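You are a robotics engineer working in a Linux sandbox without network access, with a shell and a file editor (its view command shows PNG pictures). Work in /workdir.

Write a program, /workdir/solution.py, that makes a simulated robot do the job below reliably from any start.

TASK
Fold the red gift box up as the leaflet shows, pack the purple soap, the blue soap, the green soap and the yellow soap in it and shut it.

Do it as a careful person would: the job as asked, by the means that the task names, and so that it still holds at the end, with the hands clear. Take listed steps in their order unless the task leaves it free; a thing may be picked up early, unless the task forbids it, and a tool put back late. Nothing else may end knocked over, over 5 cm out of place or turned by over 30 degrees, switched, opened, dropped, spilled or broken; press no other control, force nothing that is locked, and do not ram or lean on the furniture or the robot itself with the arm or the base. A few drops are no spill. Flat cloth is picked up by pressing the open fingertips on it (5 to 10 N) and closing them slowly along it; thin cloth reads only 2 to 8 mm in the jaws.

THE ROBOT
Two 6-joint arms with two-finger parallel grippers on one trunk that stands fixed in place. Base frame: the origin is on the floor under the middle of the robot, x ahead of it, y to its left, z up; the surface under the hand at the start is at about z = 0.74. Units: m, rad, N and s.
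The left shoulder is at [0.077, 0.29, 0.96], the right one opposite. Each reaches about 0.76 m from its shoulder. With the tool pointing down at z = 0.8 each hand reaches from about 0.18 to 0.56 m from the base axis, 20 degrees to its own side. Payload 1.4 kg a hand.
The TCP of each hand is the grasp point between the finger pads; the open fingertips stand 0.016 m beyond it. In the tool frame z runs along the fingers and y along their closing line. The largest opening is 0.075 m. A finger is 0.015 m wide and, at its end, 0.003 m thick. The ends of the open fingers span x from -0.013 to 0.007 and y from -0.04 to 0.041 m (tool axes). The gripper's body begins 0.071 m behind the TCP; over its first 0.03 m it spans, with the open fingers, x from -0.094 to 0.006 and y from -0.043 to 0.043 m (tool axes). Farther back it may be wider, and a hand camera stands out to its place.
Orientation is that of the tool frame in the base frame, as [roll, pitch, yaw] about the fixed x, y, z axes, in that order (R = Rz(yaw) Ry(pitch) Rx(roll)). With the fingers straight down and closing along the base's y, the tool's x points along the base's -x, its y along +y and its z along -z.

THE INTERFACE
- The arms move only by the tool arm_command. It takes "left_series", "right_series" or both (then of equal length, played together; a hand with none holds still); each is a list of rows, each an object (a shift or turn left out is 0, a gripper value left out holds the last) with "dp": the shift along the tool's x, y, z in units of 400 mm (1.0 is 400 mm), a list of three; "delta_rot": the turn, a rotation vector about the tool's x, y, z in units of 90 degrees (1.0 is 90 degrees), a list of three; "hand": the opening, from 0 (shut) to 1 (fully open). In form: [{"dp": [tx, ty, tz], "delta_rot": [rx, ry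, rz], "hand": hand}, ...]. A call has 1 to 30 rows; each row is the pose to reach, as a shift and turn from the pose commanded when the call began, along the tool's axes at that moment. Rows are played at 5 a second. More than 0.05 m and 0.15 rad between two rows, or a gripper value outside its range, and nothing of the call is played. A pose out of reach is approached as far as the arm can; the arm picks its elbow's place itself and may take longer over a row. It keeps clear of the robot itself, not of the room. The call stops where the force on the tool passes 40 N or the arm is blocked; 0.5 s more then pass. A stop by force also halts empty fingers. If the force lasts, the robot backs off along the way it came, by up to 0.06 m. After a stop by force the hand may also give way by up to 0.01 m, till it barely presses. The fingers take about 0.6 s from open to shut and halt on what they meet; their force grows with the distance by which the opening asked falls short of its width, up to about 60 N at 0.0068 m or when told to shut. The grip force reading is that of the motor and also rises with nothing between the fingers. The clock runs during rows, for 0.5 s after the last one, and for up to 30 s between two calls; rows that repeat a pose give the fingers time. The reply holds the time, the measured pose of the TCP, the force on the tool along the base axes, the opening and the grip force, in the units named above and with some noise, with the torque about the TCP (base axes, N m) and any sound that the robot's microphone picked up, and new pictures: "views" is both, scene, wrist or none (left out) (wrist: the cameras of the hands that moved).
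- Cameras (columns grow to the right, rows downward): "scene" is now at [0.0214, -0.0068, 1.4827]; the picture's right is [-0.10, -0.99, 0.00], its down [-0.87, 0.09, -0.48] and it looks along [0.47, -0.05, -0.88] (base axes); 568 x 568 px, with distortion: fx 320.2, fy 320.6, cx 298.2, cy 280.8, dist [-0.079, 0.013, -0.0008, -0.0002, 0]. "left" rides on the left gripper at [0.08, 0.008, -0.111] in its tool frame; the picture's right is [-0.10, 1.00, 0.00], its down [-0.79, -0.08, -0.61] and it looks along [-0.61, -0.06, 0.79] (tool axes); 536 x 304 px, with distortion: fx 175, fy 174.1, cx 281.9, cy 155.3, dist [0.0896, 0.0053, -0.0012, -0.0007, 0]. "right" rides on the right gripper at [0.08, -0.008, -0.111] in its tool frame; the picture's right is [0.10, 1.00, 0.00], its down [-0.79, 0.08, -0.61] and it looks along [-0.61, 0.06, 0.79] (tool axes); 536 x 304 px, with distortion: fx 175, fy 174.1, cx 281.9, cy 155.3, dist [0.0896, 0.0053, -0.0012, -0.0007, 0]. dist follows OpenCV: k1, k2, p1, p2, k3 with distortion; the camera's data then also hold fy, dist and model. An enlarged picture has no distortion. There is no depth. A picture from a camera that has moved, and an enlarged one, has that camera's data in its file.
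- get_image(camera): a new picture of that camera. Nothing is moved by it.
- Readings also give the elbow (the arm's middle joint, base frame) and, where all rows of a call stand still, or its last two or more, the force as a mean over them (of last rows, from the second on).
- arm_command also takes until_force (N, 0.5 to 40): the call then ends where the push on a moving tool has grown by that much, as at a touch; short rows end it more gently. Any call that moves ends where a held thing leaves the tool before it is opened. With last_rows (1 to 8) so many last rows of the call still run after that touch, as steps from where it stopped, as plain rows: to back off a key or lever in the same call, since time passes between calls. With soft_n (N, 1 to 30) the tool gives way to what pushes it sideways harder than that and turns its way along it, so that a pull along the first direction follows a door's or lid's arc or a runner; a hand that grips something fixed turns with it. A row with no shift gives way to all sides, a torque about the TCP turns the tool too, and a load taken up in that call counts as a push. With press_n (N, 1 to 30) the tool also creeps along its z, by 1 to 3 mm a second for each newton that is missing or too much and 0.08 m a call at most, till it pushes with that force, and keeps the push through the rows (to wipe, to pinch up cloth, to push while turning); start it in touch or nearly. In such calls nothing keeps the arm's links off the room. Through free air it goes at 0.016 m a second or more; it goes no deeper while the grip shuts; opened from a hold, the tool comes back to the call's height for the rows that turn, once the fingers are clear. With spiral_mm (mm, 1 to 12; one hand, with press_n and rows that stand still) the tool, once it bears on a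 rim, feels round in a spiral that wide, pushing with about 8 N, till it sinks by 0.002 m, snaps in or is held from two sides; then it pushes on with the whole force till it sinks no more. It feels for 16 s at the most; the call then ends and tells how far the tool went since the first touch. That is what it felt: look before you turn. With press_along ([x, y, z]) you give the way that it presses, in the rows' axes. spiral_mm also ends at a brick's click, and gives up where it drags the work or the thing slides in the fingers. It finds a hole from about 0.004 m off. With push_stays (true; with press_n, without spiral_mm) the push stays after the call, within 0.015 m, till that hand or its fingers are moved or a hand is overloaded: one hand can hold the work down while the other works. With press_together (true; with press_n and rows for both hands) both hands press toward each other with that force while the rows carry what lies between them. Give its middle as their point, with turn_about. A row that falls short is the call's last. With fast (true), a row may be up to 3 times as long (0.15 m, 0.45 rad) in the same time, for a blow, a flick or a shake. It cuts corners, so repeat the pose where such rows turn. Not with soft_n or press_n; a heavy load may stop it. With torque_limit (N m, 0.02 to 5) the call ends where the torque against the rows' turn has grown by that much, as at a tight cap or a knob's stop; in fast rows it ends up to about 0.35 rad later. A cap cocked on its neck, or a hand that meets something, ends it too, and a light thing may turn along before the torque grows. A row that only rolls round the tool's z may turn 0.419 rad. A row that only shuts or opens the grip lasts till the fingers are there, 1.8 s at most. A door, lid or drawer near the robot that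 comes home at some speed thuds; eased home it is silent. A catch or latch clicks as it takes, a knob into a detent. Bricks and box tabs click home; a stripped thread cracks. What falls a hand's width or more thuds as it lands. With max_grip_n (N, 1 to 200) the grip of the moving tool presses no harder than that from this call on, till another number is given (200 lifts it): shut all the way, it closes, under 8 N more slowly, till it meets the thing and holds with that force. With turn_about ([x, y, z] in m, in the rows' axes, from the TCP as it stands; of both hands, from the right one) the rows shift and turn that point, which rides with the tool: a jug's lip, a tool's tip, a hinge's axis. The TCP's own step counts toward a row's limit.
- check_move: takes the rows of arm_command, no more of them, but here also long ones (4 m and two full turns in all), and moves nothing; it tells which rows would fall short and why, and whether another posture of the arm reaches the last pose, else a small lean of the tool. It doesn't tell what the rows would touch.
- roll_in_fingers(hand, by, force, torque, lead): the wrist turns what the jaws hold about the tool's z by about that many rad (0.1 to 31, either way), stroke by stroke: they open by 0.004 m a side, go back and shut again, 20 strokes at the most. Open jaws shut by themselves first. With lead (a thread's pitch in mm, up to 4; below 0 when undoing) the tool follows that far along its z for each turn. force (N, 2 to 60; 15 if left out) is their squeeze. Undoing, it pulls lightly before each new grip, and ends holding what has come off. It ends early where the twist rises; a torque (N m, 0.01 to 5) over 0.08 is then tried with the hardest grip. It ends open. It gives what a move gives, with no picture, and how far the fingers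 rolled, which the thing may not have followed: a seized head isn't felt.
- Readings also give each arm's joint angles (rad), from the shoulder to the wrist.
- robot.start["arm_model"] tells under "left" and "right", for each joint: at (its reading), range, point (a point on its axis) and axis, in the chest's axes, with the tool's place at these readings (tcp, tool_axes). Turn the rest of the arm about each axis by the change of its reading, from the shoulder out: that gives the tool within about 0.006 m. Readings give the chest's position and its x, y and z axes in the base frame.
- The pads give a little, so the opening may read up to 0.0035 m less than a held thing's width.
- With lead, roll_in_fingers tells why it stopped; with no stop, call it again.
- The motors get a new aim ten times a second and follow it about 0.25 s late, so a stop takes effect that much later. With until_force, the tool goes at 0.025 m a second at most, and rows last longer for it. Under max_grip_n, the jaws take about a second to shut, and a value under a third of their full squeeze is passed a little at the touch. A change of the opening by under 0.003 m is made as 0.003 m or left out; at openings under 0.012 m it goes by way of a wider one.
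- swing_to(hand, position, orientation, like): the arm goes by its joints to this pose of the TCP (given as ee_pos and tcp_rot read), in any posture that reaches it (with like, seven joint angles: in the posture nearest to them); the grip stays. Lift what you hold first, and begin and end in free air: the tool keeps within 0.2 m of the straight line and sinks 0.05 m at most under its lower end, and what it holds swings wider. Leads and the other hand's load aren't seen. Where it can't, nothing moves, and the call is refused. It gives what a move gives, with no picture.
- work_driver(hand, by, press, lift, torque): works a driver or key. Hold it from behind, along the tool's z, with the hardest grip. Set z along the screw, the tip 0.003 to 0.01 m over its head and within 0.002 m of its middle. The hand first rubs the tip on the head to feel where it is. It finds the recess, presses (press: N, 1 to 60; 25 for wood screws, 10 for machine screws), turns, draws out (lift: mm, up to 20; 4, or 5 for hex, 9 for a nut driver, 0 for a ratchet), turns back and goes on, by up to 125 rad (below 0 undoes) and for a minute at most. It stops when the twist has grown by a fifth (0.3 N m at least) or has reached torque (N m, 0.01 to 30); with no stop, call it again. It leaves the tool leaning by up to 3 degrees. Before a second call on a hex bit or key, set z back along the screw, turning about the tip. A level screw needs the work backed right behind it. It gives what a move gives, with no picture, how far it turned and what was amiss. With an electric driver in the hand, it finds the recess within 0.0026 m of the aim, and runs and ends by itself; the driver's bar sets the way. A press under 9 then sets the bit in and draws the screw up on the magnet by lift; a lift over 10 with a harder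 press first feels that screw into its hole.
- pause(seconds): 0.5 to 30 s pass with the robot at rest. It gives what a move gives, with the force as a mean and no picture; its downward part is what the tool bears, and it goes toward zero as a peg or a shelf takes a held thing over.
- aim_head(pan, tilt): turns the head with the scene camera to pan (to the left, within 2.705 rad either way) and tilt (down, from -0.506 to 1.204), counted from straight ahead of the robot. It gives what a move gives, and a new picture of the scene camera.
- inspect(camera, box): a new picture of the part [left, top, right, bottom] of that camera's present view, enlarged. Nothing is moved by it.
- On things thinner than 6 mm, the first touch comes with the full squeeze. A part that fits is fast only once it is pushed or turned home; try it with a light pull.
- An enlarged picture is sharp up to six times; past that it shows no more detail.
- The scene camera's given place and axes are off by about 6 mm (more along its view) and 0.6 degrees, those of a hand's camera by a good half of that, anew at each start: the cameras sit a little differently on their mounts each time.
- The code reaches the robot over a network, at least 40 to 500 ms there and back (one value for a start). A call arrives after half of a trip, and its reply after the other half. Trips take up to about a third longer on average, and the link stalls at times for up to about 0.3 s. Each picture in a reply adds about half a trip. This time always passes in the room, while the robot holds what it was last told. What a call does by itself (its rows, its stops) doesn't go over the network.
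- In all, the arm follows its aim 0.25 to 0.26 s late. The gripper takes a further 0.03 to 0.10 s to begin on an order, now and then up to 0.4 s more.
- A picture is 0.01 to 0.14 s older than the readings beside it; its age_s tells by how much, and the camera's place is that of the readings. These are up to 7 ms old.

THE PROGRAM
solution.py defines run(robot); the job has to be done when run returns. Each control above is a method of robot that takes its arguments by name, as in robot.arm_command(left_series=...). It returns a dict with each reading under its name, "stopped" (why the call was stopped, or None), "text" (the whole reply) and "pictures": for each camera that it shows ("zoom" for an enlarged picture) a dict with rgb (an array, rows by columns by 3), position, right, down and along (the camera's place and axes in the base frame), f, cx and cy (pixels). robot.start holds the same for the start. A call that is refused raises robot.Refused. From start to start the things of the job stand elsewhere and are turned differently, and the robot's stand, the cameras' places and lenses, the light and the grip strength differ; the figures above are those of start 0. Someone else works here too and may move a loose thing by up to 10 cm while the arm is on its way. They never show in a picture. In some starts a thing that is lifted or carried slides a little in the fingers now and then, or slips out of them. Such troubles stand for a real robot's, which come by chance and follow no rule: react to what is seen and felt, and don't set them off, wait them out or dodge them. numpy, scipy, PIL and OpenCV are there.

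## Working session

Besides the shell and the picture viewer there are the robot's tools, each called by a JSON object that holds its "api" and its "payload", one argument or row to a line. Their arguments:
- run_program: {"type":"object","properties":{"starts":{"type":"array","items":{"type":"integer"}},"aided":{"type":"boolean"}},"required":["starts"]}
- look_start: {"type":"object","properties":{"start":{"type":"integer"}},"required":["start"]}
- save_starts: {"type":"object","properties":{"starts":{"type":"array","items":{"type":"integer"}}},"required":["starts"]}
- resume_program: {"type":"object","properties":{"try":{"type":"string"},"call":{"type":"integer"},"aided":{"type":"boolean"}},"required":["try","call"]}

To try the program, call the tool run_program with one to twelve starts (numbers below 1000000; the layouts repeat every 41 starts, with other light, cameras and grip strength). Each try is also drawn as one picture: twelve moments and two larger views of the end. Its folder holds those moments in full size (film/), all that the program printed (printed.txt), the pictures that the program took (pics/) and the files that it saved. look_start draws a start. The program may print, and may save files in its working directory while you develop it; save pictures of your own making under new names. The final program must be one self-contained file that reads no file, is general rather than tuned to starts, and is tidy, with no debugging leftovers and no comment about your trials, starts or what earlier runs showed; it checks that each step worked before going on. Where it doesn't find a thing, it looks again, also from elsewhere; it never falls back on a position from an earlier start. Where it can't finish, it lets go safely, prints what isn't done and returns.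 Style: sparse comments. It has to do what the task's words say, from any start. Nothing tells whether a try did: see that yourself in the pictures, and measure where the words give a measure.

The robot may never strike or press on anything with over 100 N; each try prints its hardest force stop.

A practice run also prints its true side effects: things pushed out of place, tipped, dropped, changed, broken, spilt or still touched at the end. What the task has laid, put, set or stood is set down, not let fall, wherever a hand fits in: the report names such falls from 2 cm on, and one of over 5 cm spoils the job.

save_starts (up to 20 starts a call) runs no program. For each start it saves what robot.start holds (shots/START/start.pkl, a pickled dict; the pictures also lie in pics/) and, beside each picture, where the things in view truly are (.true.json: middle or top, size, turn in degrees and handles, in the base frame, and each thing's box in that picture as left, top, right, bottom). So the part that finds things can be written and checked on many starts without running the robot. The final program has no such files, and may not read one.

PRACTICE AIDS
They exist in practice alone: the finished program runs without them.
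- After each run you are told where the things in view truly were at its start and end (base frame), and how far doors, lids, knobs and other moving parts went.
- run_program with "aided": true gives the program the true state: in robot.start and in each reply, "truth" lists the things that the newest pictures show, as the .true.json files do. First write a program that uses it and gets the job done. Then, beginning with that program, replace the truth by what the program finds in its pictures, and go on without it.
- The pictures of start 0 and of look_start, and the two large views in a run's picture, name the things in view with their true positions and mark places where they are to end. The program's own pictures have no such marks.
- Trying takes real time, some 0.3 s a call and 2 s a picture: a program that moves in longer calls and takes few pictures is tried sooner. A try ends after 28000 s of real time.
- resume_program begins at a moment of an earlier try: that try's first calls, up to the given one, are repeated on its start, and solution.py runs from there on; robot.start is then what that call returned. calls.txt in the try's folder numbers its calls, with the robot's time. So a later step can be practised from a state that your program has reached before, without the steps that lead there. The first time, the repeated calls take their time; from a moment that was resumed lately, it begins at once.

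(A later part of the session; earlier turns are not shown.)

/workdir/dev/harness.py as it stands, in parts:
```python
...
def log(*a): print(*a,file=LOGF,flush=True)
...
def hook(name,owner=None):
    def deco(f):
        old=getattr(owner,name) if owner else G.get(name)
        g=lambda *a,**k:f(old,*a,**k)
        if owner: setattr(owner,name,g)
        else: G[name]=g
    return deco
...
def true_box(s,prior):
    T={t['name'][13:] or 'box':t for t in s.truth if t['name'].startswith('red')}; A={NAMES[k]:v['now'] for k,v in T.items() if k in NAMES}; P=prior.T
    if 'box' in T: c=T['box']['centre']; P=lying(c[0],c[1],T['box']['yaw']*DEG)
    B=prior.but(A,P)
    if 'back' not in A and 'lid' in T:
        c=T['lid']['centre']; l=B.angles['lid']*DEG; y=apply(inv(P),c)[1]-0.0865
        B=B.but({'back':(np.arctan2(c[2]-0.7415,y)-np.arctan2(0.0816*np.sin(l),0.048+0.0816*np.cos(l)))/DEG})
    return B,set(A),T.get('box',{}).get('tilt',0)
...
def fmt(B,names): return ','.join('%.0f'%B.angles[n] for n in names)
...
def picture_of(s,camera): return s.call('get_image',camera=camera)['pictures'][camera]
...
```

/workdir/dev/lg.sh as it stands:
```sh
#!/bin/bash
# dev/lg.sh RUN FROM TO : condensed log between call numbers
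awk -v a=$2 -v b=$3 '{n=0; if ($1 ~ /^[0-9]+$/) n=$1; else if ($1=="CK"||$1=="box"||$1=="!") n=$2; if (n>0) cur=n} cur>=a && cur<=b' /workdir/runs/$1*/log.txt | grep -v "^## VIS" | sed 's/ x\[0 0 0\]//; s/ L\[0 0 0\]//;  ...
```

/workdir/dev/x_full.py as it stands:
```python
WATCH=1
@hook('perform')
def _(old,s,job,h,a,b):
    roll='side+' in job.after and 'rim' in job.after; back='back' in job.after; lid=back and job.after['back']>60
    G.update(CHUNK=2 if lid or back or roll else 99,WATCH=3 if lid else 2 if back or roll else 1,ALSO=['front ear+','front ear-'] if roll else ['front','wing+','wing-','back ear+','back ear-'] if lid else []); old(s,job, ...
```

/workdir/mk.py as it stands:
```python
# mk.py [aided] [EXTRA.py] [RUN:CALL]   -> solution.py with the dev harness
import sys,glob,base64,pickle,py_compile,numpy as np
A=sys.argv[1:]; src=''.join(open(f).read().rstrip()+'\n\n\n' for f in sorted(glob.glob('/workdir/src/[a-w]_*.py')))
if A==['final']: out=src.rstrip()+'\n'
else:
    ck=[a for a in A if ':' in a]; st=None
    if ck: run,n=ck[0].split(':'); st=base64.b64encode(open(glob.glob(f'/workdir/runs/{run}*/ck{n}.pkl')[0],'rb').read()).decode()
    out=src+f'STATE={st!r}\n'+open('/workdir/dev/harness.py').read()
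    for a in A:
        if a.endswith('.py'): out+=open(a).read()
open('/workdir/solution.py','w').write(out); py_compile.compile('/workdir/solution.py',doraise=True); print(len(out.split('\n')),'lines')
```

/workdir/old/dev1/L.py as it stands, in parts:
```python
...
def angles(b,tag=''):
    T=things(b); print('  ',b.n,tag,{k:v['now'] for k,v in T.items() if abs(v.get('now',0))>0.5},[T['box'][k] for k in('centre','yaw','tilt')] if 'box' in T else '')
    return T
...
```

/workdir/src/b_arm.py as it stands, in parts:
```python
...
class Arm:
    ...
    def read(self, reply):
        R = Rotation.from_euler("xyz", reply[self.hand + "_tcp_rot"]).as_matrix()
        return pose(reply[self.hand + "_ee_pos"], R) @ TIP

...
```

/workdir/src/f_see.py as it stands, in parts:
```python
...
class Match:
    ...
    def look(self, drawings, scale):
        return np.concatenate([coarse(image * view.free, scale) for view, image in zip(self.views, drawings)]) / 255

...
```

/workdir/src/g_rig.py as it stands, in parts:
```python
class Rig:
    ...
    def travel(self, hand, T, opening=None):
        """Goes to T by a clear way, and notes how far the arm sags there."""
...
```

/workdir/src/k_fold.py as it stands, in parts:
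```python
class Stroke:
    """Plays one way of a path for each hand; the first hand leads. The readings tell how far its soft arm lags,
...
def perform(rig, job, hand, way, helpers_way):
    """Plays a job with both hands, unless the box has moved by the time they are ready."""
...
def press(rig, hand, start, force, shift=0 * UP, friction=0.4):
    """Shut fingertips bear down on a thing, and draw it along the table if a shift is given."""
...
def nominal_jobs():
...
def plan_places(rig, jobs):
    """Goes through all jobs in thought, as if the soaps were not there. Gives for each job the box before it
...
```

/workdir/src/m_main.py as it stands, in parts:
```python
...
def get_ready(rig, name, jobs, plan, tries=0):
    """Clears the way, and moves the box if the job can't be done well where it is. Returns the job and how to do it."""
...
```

```bash
cd /workdir; sed -n '/^def roll_front/,/^def raise_lid/p' src/h_strokes.py; grep -n "CK" runs/082_start16/log.txt | sed -n '12,24p' | cut -c1-40 | tr '\n' ';'
```

```text
def roll_front(box, name, rng):
    """The inner finger rolls the wall's top over the ears; then both fingers take the double wall."""
    names = ["front", "rim", "inner"]
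    flip, lean, tilt, along = every((1, -1), (-8, 0, 10), TILTS, (-46, -23, 0, 23, 46))
    path = Path(-np.abs(lean) / 8 - np.abs(tilt) / 16)
    now = np.array([box.angles[n] for n in names])
    # Three angles, how far from its crease the inner wall is touched, the opening and the push.
    way = [(0, 0, 0, 34, 60, 0), ((now[0] + 88) / 2, 0, 0, 34, 60, 1), (89, 25, 7, 34, 60, 2), (90, 48, 12, 28, 60, 4),
           (90, 58, 20, 20, 60, 7), (90, 72, 20, 13, 54, 11), (90, 88, 16, 12, 46, 14), (90, 88, 16, 12, 46, 14),
           (90, 86, 26, 22, 46, 7), (90, 84, 40, 32, 44, 5), (90, 82, 60, 34, 35, 4)]
    for *state, reach, opening, push in way:
        state = np.maximum(state, now * [1, 1, 0.6 if push > 4 else 1])
        X, opening = box.but(zip(names, state)), opening * MM
        F = X.frames["inner"]
        R, across, _, rise = astride(-EY, lean * np.interp(sum(state[1:]), [90, 140], [1, 0]), tilt, flip)
        T = pose(apply(F, MM * np.c_[reach + 0 * along, along, 0 * along]) + across * opening / 2 + rise, R)
        inward = np.c_[np.ones(len(R)), -np.sign(dot(R[..., 1], across)), np.ones(len(R))]
        T, at = against(X, "inner", T, (ONE_FINGER + EY * opening / 2) * inward[:, None])
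        if not path.poses:
            path.add(shifted(T, 0.04 * UP - 0.02 * EY), opening, X, times=3)
            path.add(shifted(T, -0.008 * EY - 0.012 * F[:3, 2]), opening, X, times=2, steer=EVERY_WAY)
        path.add(T, opening, X, push * F[:3, 2], at)
    X = box.but(zip(names, (90, 90, 90)))
    for opening, height in ((27, 17), (20, 14), (13, 15), (0, 16), (0, 17)):
        T = pose(X.point(0, max(opening, 9.6) / 2 - 88, height) + along[:, None] * MM * F[:3, 1] + rise, R)
        path.add(T, opening * MM, X, mark="squeezed", times=2)
    path.add(T, 0, X, times=3, grip=9)
    for depth in (0.002, 0.004, 0.005, 0.005, 0.005):
        path.add(shifted(T, -depth * UP), 0, X, -7 * UP)
    path.marks[len(path.poses)] = "latch"
    path.add(shifted(T, -0.003 * UP), 0, X, -4 * UP, times=6)
    path.add(T, 0.034, X, times=3, grip=200)
    for height in (0.02, 0.045, 0.065, 0.065, 0.065):
        path.add(shifted(T, height * UP), 0.034, X)
    work = path.finish(names + ["front ear+", "front ear-"], 250, rng)
    helper = pin(work, (-65, 10), (65, 70), 17, rng, 0 * EX)
    return Job(work, helper, names, {"front": 89.4, "rim": 85, "inner": 94, "front ear+": 90, "front ear-": 90,
                                     "side+": 89, "side-": 89})


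def fold_ear(box, name, rng):
    """Shut fingers sweep an ear round. Until the sides are locked they must touch it low down."""
    front = name.startswith("front")
    goal, height = (145, -0.01) if front else (176, 0.004)
    first = leaning(rng, 12000 if front else 900, 50)
    swing = rng.normal(0, [0.2, 0.2, 0.7], (len(first), 3)) * (rng.uniform(size=(len(first), 1)) < 0.7)
    path, low = Path(-np.linalg.norm(swing, axis=1)), True
    start = box.angles[name]
    steps = []
    for share in np.linspace(0, 1, 15):
        angle = start + (goal - start) * share
        X = box.but({name: angle})
        F = X.frames[name]
        R = turn(swing * (share - 0.5)) @ first
        T, at = against(X, name, pose(apply(F, [0.044, height * np.sign(F[2, 1]), 0]), R), SHUT_FINGERS)
        push = np.interp(angle, [130, 175], [1.6, 3]) * min(1, (angle - start) / 20)
        steps.append((T, 0, X, push * F[:3, 2], at))
        low = low & ((at - F[:3, 3]) @ F[:3, 0] > 0.028) & ((at[:, 2] < TABLE + 0.03) | (not front) | (angle > 50))
    path.liking -= lean_of(first) / 25 + (at[:, 2] - TABLE) * (70 if front else 0)
    outside = shifted(steps[0][0], -0.009 * box.frames[name][:3, 2])
    for up in (0.05, 0.03, 0.012, 0.004, 0):
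        path.add(shifted(outside, up * UP), 0, box, steer=None if up else EVERY_WAY)
    for i, step in enumerate(steps):
        path.add(*step, "deepest" if step is steps[-1] else None, steer=LEVEL if i > 6 and i % 2 == 0 else None)
    for (T, _, X, _, _), up in zip(steps[-2::-1], (0, 0, 0, 0.005, 0.02, 0.05)):
        path.add(shifted(T, up * UP), 0, X, times=3 if up == 0.05 else 1)
    work = path.finish([name], 250, rng, low)
    return Job(work, pin(work, (-65, -60), (65, 60), 12, rng, 0 * EX), [name], {name: 77 if front else 96})


def raise_lid(box, name, rng):
140:CK 219 before front ear+ t=542 clock;149:CK 233 tow_box t=578 clock=465;152:CK 238 before front ear- t=609 clock;161:CK 252 tow_box t=642 clock=527;164:CK 257 before front t=657 clock=542;188:CK 288 before front t=715 clock=591;235:CK 357 before front t=818 clock=656;285:CK 429 before front t=915 clock=729;296:CK 451 before front t=943 clock=759;341:CK 519 before front t=1026 clock=830;388:CK 588 before front t=1115 clock=900;399:CK 610 before front t=1155 clock=933;452:CK 684 before front t=1275 clock=100;
```

```bash
cd /workdir; dev/lg.sh 082_start16 288 357 150 | cut -c1-150; echo ......; dev/lg.sh 082_start16 706 730 150
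```

```text
CK 288 before front
job front left z [-0.34 0. -0.94] x [ 0.9 0. -0.3] p [ 46. -74.] | pin [-0. 53.] [ 0.03 -0.18 -0.98] from 37,20,3
292 2 37,20,3 w60 e[1 1 0] F[3 1 0] | e[-3 1 0] F[1 0 1] t-3
293 4 37,20,3 w60 e[-3 2 0] F[-1 0 1] | e[-3 2 2] F[0 1 14] t-2
295 6 62,20,3 true 63,7,14,84,84 w60 e[2 0 -4] L[0 1 0] F[1 0 -1] | e[-3 0 2] F[-2 -1 21]
297 8 90,48,12 true 91,29,32,93,94 w60 e[1 1 -1] L[0 2 -3] F[5 -2 6] | e[-2 0 2] F[-1 -1 24]
299 10 90,72,20 true 85,59,48,89,89 w54 e[0 4 -2] L[0 0 -11] F[0 4 9] | e[-2 1 2] F[-2 -1 23]
301 12 90,88,16 true 87,54,76,89,89 w47 e[0 4 -5] L[0 -3 -14] F[-2 5 7] | e[-2 1 2] F[-1 -1 23]
303 14 90,84,40 true 87,59,79,89,89 w44 e[0 -5 0] L[0 -3 -4] F[2 2 5] | e[-2 0 2] F[-2 -1 21]
304 16 90,90,90 w27 e[0 2 5] F[2 0 5] | e[-2 0 2] F[-1 0 21]
306 17 squeezed 90,90,90 true 89,60,91,90,90 w27 e[0 2 5] F[2 0 5] | e[-2 0 2] F[-2 0 22]
308 19 squeezed 90,90,90 true 89,60,105,90,90 w18 e[-1 1 3] F[-1 0 4] | e[-2 0 2] F[-2 -2 21]
310 21 squeezed 90,90,90 true 90,61,112,90,90 w13 e[-1 2 2] F[2 0 1] | e[-2 0 2] F[-3 -2 21]
312 23 squeezed 90,90,90 true 90,62,118,90,90 w8 e[-1 2 1] F[2 1 -1] | e[-2 0 3] F[-3 -2 21]
314 25 squeezed 90,90,90 true 90,62,118,90,90 w8 e[-1 2 0] F[2 2 -1] | e[-2 0 3] F[-2 -1 21]
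315 27 90,90,90 w8 e[-1 2 0] F[2 1 -1] | e[-2 0 3] F[-2 -1 21]
317 29 90,90,90 true 90,62,118,90,90 d [ 0. -2.] w8 e[-2 2 2] L[0 0 -7] F[-1 3 10] | e[-2 0 2] F[-3 -1 21]
319 31 90,90,90 true 90,62,118,90,90 d [ 0. -2.] w8 e[-3 2 6] L[0 0 -7] F[-1 3 16] | e[-2 0 2] F[-1 -1 7]
321 33 latch 90,90,90 true 90,62,118,90,90 d [ 0. -2.] w8 e[-2 2 6] L[0 0 -7] F[0 1 16] | e[-2 2 1] F[0 0 -3]
press right [-73. -82. 51.] z [ 0.03 -0.18 -0.98] x [ 0.8 0.6 -0.08]
323 2 w0 e[-1 0 1] F[-1 0 1] t-3
324 4 press w0 e[-2 1 4] L[0 0 -9] F[-1 -1 18] t-4
325 6 w0 e[-1 1 2] L[0 0 -18] F[-2 1 27] t-3
326 8 press w0 e[0 2 -1] L[0 0 -23] F[0 1 28] t-3
327 10 w0 e[-1 -1 3] F[2 7 3] t-2
328 12 w0 e[-1 -1 -2] F[1 2 -2] t-2
true 90,63,116
press right [-73. -86. 51.] z [ 0.03 -0.18 -0.98] x [ 0.8 0.6 -0.08]
331 2 w0 e[-4 -1 0] F[1 1 1] t-4
332 4 press w0 e[-3 -1 5] L[0 0 -9] F[-2 -2 17] t-4
333 6 w0 e[-2 0 4] L[0 0 -18] F[-1 -1 28] t-3
334 8 press w0 e[-1 1 -1] L[0 0 -23] F[0 2 30] t-3
335 10 w0 e[-2 0 4] F[3 6 5] t-2
336 12 w0 e[1 1 -3] F[1 2 -2] t-2
true 90,64,115
press right [-73. -79. 51.] z [ 0.03 -0.18 -0.98] x [ 0.8 0.6 -0.08]
339 2 w0 e[-2 -1 3] F[0 1 0] t-2
340 4 press w0 e[-2 5 -11] L[0 0 -9] F[0 0 1] t-4
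true 90,64,115
345 36 90,90,90 true 90,64,116,90,90 d [ 0. -2.] tilt 1 w9 e[-2 2 4] L[0 0 -4] F[-4 1 8] | e[-4 1 1] F[-1 -2 0]
347 38 90,90,90 true 90,63,116,90,90 d [ 0. -2.] w9 e[-2 2 3] L[0 0 -4] F[-2 1 8] | e[-4 1 2] F[0 1 10]
349 39 90,90,90 true 90,63,116,90,90 d [ 0. -2.] w9 e[-2 2 3] L[0 0 -4] F[-3 1 8] | e[-4 1 2] F[-1 -2 15]
350 41 90,90,90 w34 e[-1 4 0] F[1 1 0] | e[-3 0 2] F[-1 1 23]
351 43 90,90,90 w34 e[1 6 1] F[0 1 1] | e[-3 0 2] F[-1 1 24]
352 45 90,90,90 w34 e[3 0 -1] F[-2 0 -2] | e[-3 1 2] F[0 0 10]
353 47 90,90,90 w34 e[3 0 -2] F[-2 1 -1] | e[-2 0 1] F[0 1 -1]
box 356 149,203,11 moved [ 0. -1.] -0.0 err [-1. -1.] -0.2 [0.02] be+ -37/-38 side- 85/85 fe- 88 be- -37/-35
CK 357 before front
job front left z [-0.34 0. -0.94] x [ 0.9 0. -0.3] p [ 0. -74.] | pin [-36. 56.] [ 0.33 -0.41 -0.85] from 51,48,62
......
706 21 squeezed 90,90,90 true 90,55,120,90,90 d [ 0. -2.] w11 e[-1 2 -3] F[2 0 0] | e[-2 -3 2] F[-2 -1 20]
708 23 squeezed 90,90,90 true 91,57,122,90,90 d [ 0. -2.] w8 e[-1 2 -3] F[-5 2 -1] | e[-2 -3 2] F[-2 -2 20]
710 25 squeezed 90,90,90 true 91,58,122,90,90 d [ 0. -2.] w8 e[-1 2 -5] F[-4 1 -2] | e[-2 -3 2] F[-2 -1 21]
711 27 90,90,90 w9 e[0 2 -5] F[-5 1 -2] | e[-2 -3 2] F[-2 -2 20]
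713 29 90,90,90 true 90,60,120,90,90 d [ 0. -2.] w9 e[-2 3 -2] L[0 0 -7] F[-4 1 8] | e[-2 -4 2] F[-1 -1 20]
715 31 90,90,90 true 90,60,119,90,90 d [ 0. -2.] w9 e[-2 3 1] L[0 0 -7] F[4 1 11] | e[-2 -3 2] F[-2 -4 7]
717 33 latch 90,90,90 true 90,60,119,90,90 d [ 0. -2.] w9 e[-2 3 1] L[0 0 -7] F[3 1 11] | e[-2 -2 1] F[0 -1 -2]
press right [-52. -82. 51.] z [ 0.16 -0.22 -0.96] x [ 0.68 0.73 -0.06]
719 2 w0 e[-2 -4 3] F[0 0 0] t-2
720 2 w0 e[-1 -2 0] F[-3 -5 1] t-4
721 4 press w0 e[-1 -2 5] L[0 0 -9] F[0 3 17] t-4
! 722 heard: click, click
722 6 w0 e[1 0 2] L[0 0 -18] F[-1 -1 24] t-3
723 8 press w0 e[2 -1 0] L[0 0 -23] F[-1 0 27] t-3
724 10 w0 e[0 -1 3] F[-5 -6 3] t-3
725 12 w0 e[3 2 -4] F[-1 -2 -1] t-3
true 90,82,98
729 36 90,90,90 true 90,82,98,90,90 d [ 3. -2.] w9 e[1 2 -4] L[0 0 -4] F[2 -1 2] | e[-3 -2 2] F[1 2 1] t-2
```

```bash
cd /workdir; for r in 34 21 26 16 7; do echo "== $r"; grep -h -E "^  press|click|^     true|latch .*true|job front" runs/082_start$r/log.txt | sed 's/  */ /g' | awk '/job front/{printf "\nJOB %s p%s %s: ",$3,$(NF-14),$(NF-13)} /latch/{printf "L(%s) ",$6} /^ press/{printf "P[%s%s %s]",$3,$4,$5} /^ true/{printf "=%s ",$2} /click/{printf " CLICK "}' | cut -c1-170; echo; done; cat > dev/x_press.py <<'E'
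exec(open('/workdir/dev/x_full.py').read()) if 0 else None
WATCH=1
@hook('advance',Stroke)
def _(old,k,end):
    if k.helpers: return old(k,end)
    s=k.rig
    for e in range(k.done+1,end+1):
        old(k,e)
        if k.loads[k.hand][e-1].any():
            picture_of(s,'scene'); B,seen,tilt=true_box(s,s.box); log('        load',fmt(B,['front','rim','inner']),tilt)
def latch(self):
    rig, helper = self.rig, self.helpers[0]
    for force in (23,30,35):
        press(rig, helper, self.poses[helper][self.done], force)
        if rig.clicks: break
    self.done += 1
    rig.travel(helper, self.poses[helper][self.done])
Stroke.latch=latch
def MAIN(s):
    look(s); jobs=nominal_jobs(); plan=plan_places(s,jobs)
    job,way=get_ready(s,'inner',jobs,plan); earlier={n:s.box.angles[n] for n in job.after}; perform(s,job,*way); look(s,earlier)
E
python mk.py dev/x_press.py 082_start16:288
```

```text
== 34

JOB ear+ pp [: 
JOB ear- p0.2] p: 
JOB ear- pp [: 
JOB left p-0.5] p: 
JOB left p-0.2] p: L(90,60,119,90,90) P[[-80.-82. 53.]] CLICK =90,81,100 

== 21

JOB ear+ p-0.1] p: 
JOB ear- p0.3] p: 
JOB left p0. -0.5]: 
JOB left p[1. 0.: L(90,60,119,90,90) P[[79. -82.]=90,61,119 P[[79. -86.]=90,61,119 P[[79. -79.]=90,61,119 
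JOB left p[1. 0.: L(90,59,120,90,90) P[[67. -82.]=90,59,120 P[[67. -86.]=90,60,120 P[[67. -79.]=90,60,120 
JOB left p0. 0.]: L(90,60,119,90,90) P[[60. -82.]=90,61,119 P[[60. -86.]=90,61,119 P[[60. -79.]=90,61,118 
JOB left p[1. 0.: L(90,59,120,90,90) P[[81. -82.]=90,60,120 P[[81. -86.]=90,60,120 P[[81. -79.]=90,60,120 
JOB left p[1. 0.: L(90,60,119,90,90) P[[79. -82.]=90,60,119 P[[79. -86.]=90,60,119 P[[79. -79.]=90,61,119 
JOB left p1. 0.: L(91,59,121,90,90) P[[82. -82.]=90,60,120 P[[82. -86.]=90,60,120 P[[82. -79.]=90,61,119 
JOB left p1. 0.: L(90,59,120,90,90) P[[82. -82.]=90,60,119 P[[82. -86.]=90,62,118 P[[82. -79.]=90,62,118 
JOB left p[1. 0.: L(90,60,119,90,90) P[[56. -82.]=90,61,118 P[[56. -86.]=90,61,118 P[[56. -79.]=90,61,118 
JOB left p0. -0.2]: L(90,60,119,90,90) P[[79. -82.] CLICK =90,89,91 

== 26

JOB ear+ pp [: 
JOB ear- pp [: 
JOB left p-0.5] p: 
JOB left p-0.2] p: L(90,59,120,90,90) P[[-64.-82. 51.]]=90,60,119 P[[-64.-86. 51.]]=90,61,119 P[[-64.-79. 51.]]=90,61,119 
JOB left p-0.2] p: L(90,60,119,90,90) P[[-64.-82. 51.]]=90,60,119 P[[-64.-86. 51.]] CLICK =90,81,99 

== 16

JOB ear+ p0.3] p: 
JOB ear- p0.6 0.2]: 
JOB left p-0.3] p: 
JOB left p-0.3] p: L(90,62,118,90,90) P[[-73.-82. 51.]]=90,63,116 P[[-73.-86. 51.]]=90,64,115 P[[-73.-79. 51.]]=90,64,115 
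JOB left p-0.3] p: L(90,60,119,90,90) P[[-82.-82. 53.]]=90,63,116 P[[-82.-86. 53.]]=90,66,114 P[[-82.-79. 53.]]=90,66,114 
JOB left p-0.3] p: 
JOB left p-0.5] p: L(90,60,119,90,90) P[[-67.-82. 52.]]=90,61,118 P[[-67.-86. 52.]]=90,62,117 P[[-67.-79. 52.]]=90,62,117 
JOB left p-0.5] p: L(90,60,119,90,90) P[[-64.-82. 52.]]=90,61,118 P[[-64.-86. 52.]]=90,62,118 P[[-64.-79. 52.]]=90,62,118 
JOB left p-0.5] p: 
JOB left p-0.3] p: L(90,59,120,90,90) P[[-80.-82. 52.]]=90,60,119 P[[-80.-86. 52.]]=90,61,119 P[[-80.-79. 52.]]=90,61,118 
JOB left pp [: L(90,60,119,90,90) P[[-52.-82. 51.]] CLICK =90,82,98 

== 7

JOB ear+ p0.3] p: 
JOB ear- pp [: 
JOB left p-0.3] p: 
JOB left p-0.6] p:  CLICK L(90,80,100,90,90) P[[-72.-82. 52.]]=90,80,100 

2645 lines
```

```bash
cd /workdir; ls; wc -l src/*; cat dev/x_press.py; cat dev/x_full.py; cat dev/x_shut.py; cat dev/lg.sh
```

```text
__pycache__
dev
mk.py
old
pics
runs
shots
solution.py
src
start0
    95 src/a_math.py
   153 src/b_arm.py
    85 src/c_box.py
   111 src/d_room.py
   113 src/e_camera.py
   285 src/f_see.py
   171 src/g_rig.py
   510 src/h_strokes.py
   128 src/i_plan.py
   157 src/j_eyes.py
   243 src/k_fold.py
   321 src/l_soap.py
    70 src/m_main.py
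  2442 total
exec(open('/workdir/dev/x_full.py').read()) if 0 else None
WATCH=1
@hook('advance',Stroke)
def _(old,k,end):
    if k.helpers: return old(k,end)
    s=k.rig
    for e in range(k.done+1,end+1):
        old(k,e)
        if k.loads[k.hand][e-1].any():
            picture_of(s,'scene'); B,seen,tilt=true_box(s,s.box); log('        load',fmt(B,['front','rim','inner']),tilt)
def latch(self):
    rig, helper = self.rig, self.helpers[0]
    for force in (23,30,35):
        press(rig, helper, self.poses[helper][self.done], force)
        if rig.clicks: break
    self.done += 1
    rig.travel(helper, self.poses[helper][self.done])
Stroke.latch=latch
def MAIN(s):
    look(s); jobs=nominal_jobs(); plan=plan_places(s,jobs)
    job,way=get_ready(s,'inner',jobs,plan); earlier={n:s.box.angles[n] for n in job.after}; perform(s,job,*way); look(s,earlier)
WATCH=1
@hook('perform')
def _(old,s,job,h,a,b):
    roll='side+' in job.after and 'rim' in job.after; back='back' in job.after; lid=back and job.after['back']>60
    G.update(CHUNK=2 if lid or back or roll else 99,WATCH=3 if lid else 2 if back or roll else 1,ALSO=['front ear+','front ear-'] if roll else ['front','wing+','wing-','back ear+','back ear-'] if lid else []); old(s,job,h,a,b); G['CHUNK']=99
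def MAIN(s):
    look(s); jobs=nominal_jobs(); plan=plan_places(s,jobs); G['draw_nearer']=lambda *a:False
    for name in list(plan)[:-1]: fold(s,name,jobs,plan)
    get_ready(s,'shut',jobs,plan)
    try: pack(s)
    except Failed: brief('notall')
    if not folded(s.box,'shut'):
        job,way=get_ready(s,'shut',jobs,plan); earlier={n:s.box.angles[n] for n in job.after}; perform(s,job,*way); look(s,earlier)
#!/bin/bash
# dev/lg.sh RUN FROM TO : condensed log between call numbers
awk -v a=$2 -v b=$3 '{n=0; if ($1 ~ /^[0-9]+$/) n=$1; else if ($1=="CK"||$1=="box"||$1=="!") n=$2; if (n>0) cur=n} cur>=a && cur<=b' /workdir/runs/$1*/log.txt | grep -v "^## VIS" | sed 's/ x\[0 0 0\]//; s/ L\[0 0 0\]//; s/ t=[0-9]* clock=[0-9]*//; s/^ *//; s/  */ /g; s/ t-\?[01]\b//g; s/ d \[ \?-\?[01]\. -\?[01]\.\]//; s/(the readings.*//; s/front [0-9/]* rim [0-9/]* inner [0-9/]* side+ [0-9/]* fe+ [89][0-9/]* //' | cut -c1-${4:-190}
```

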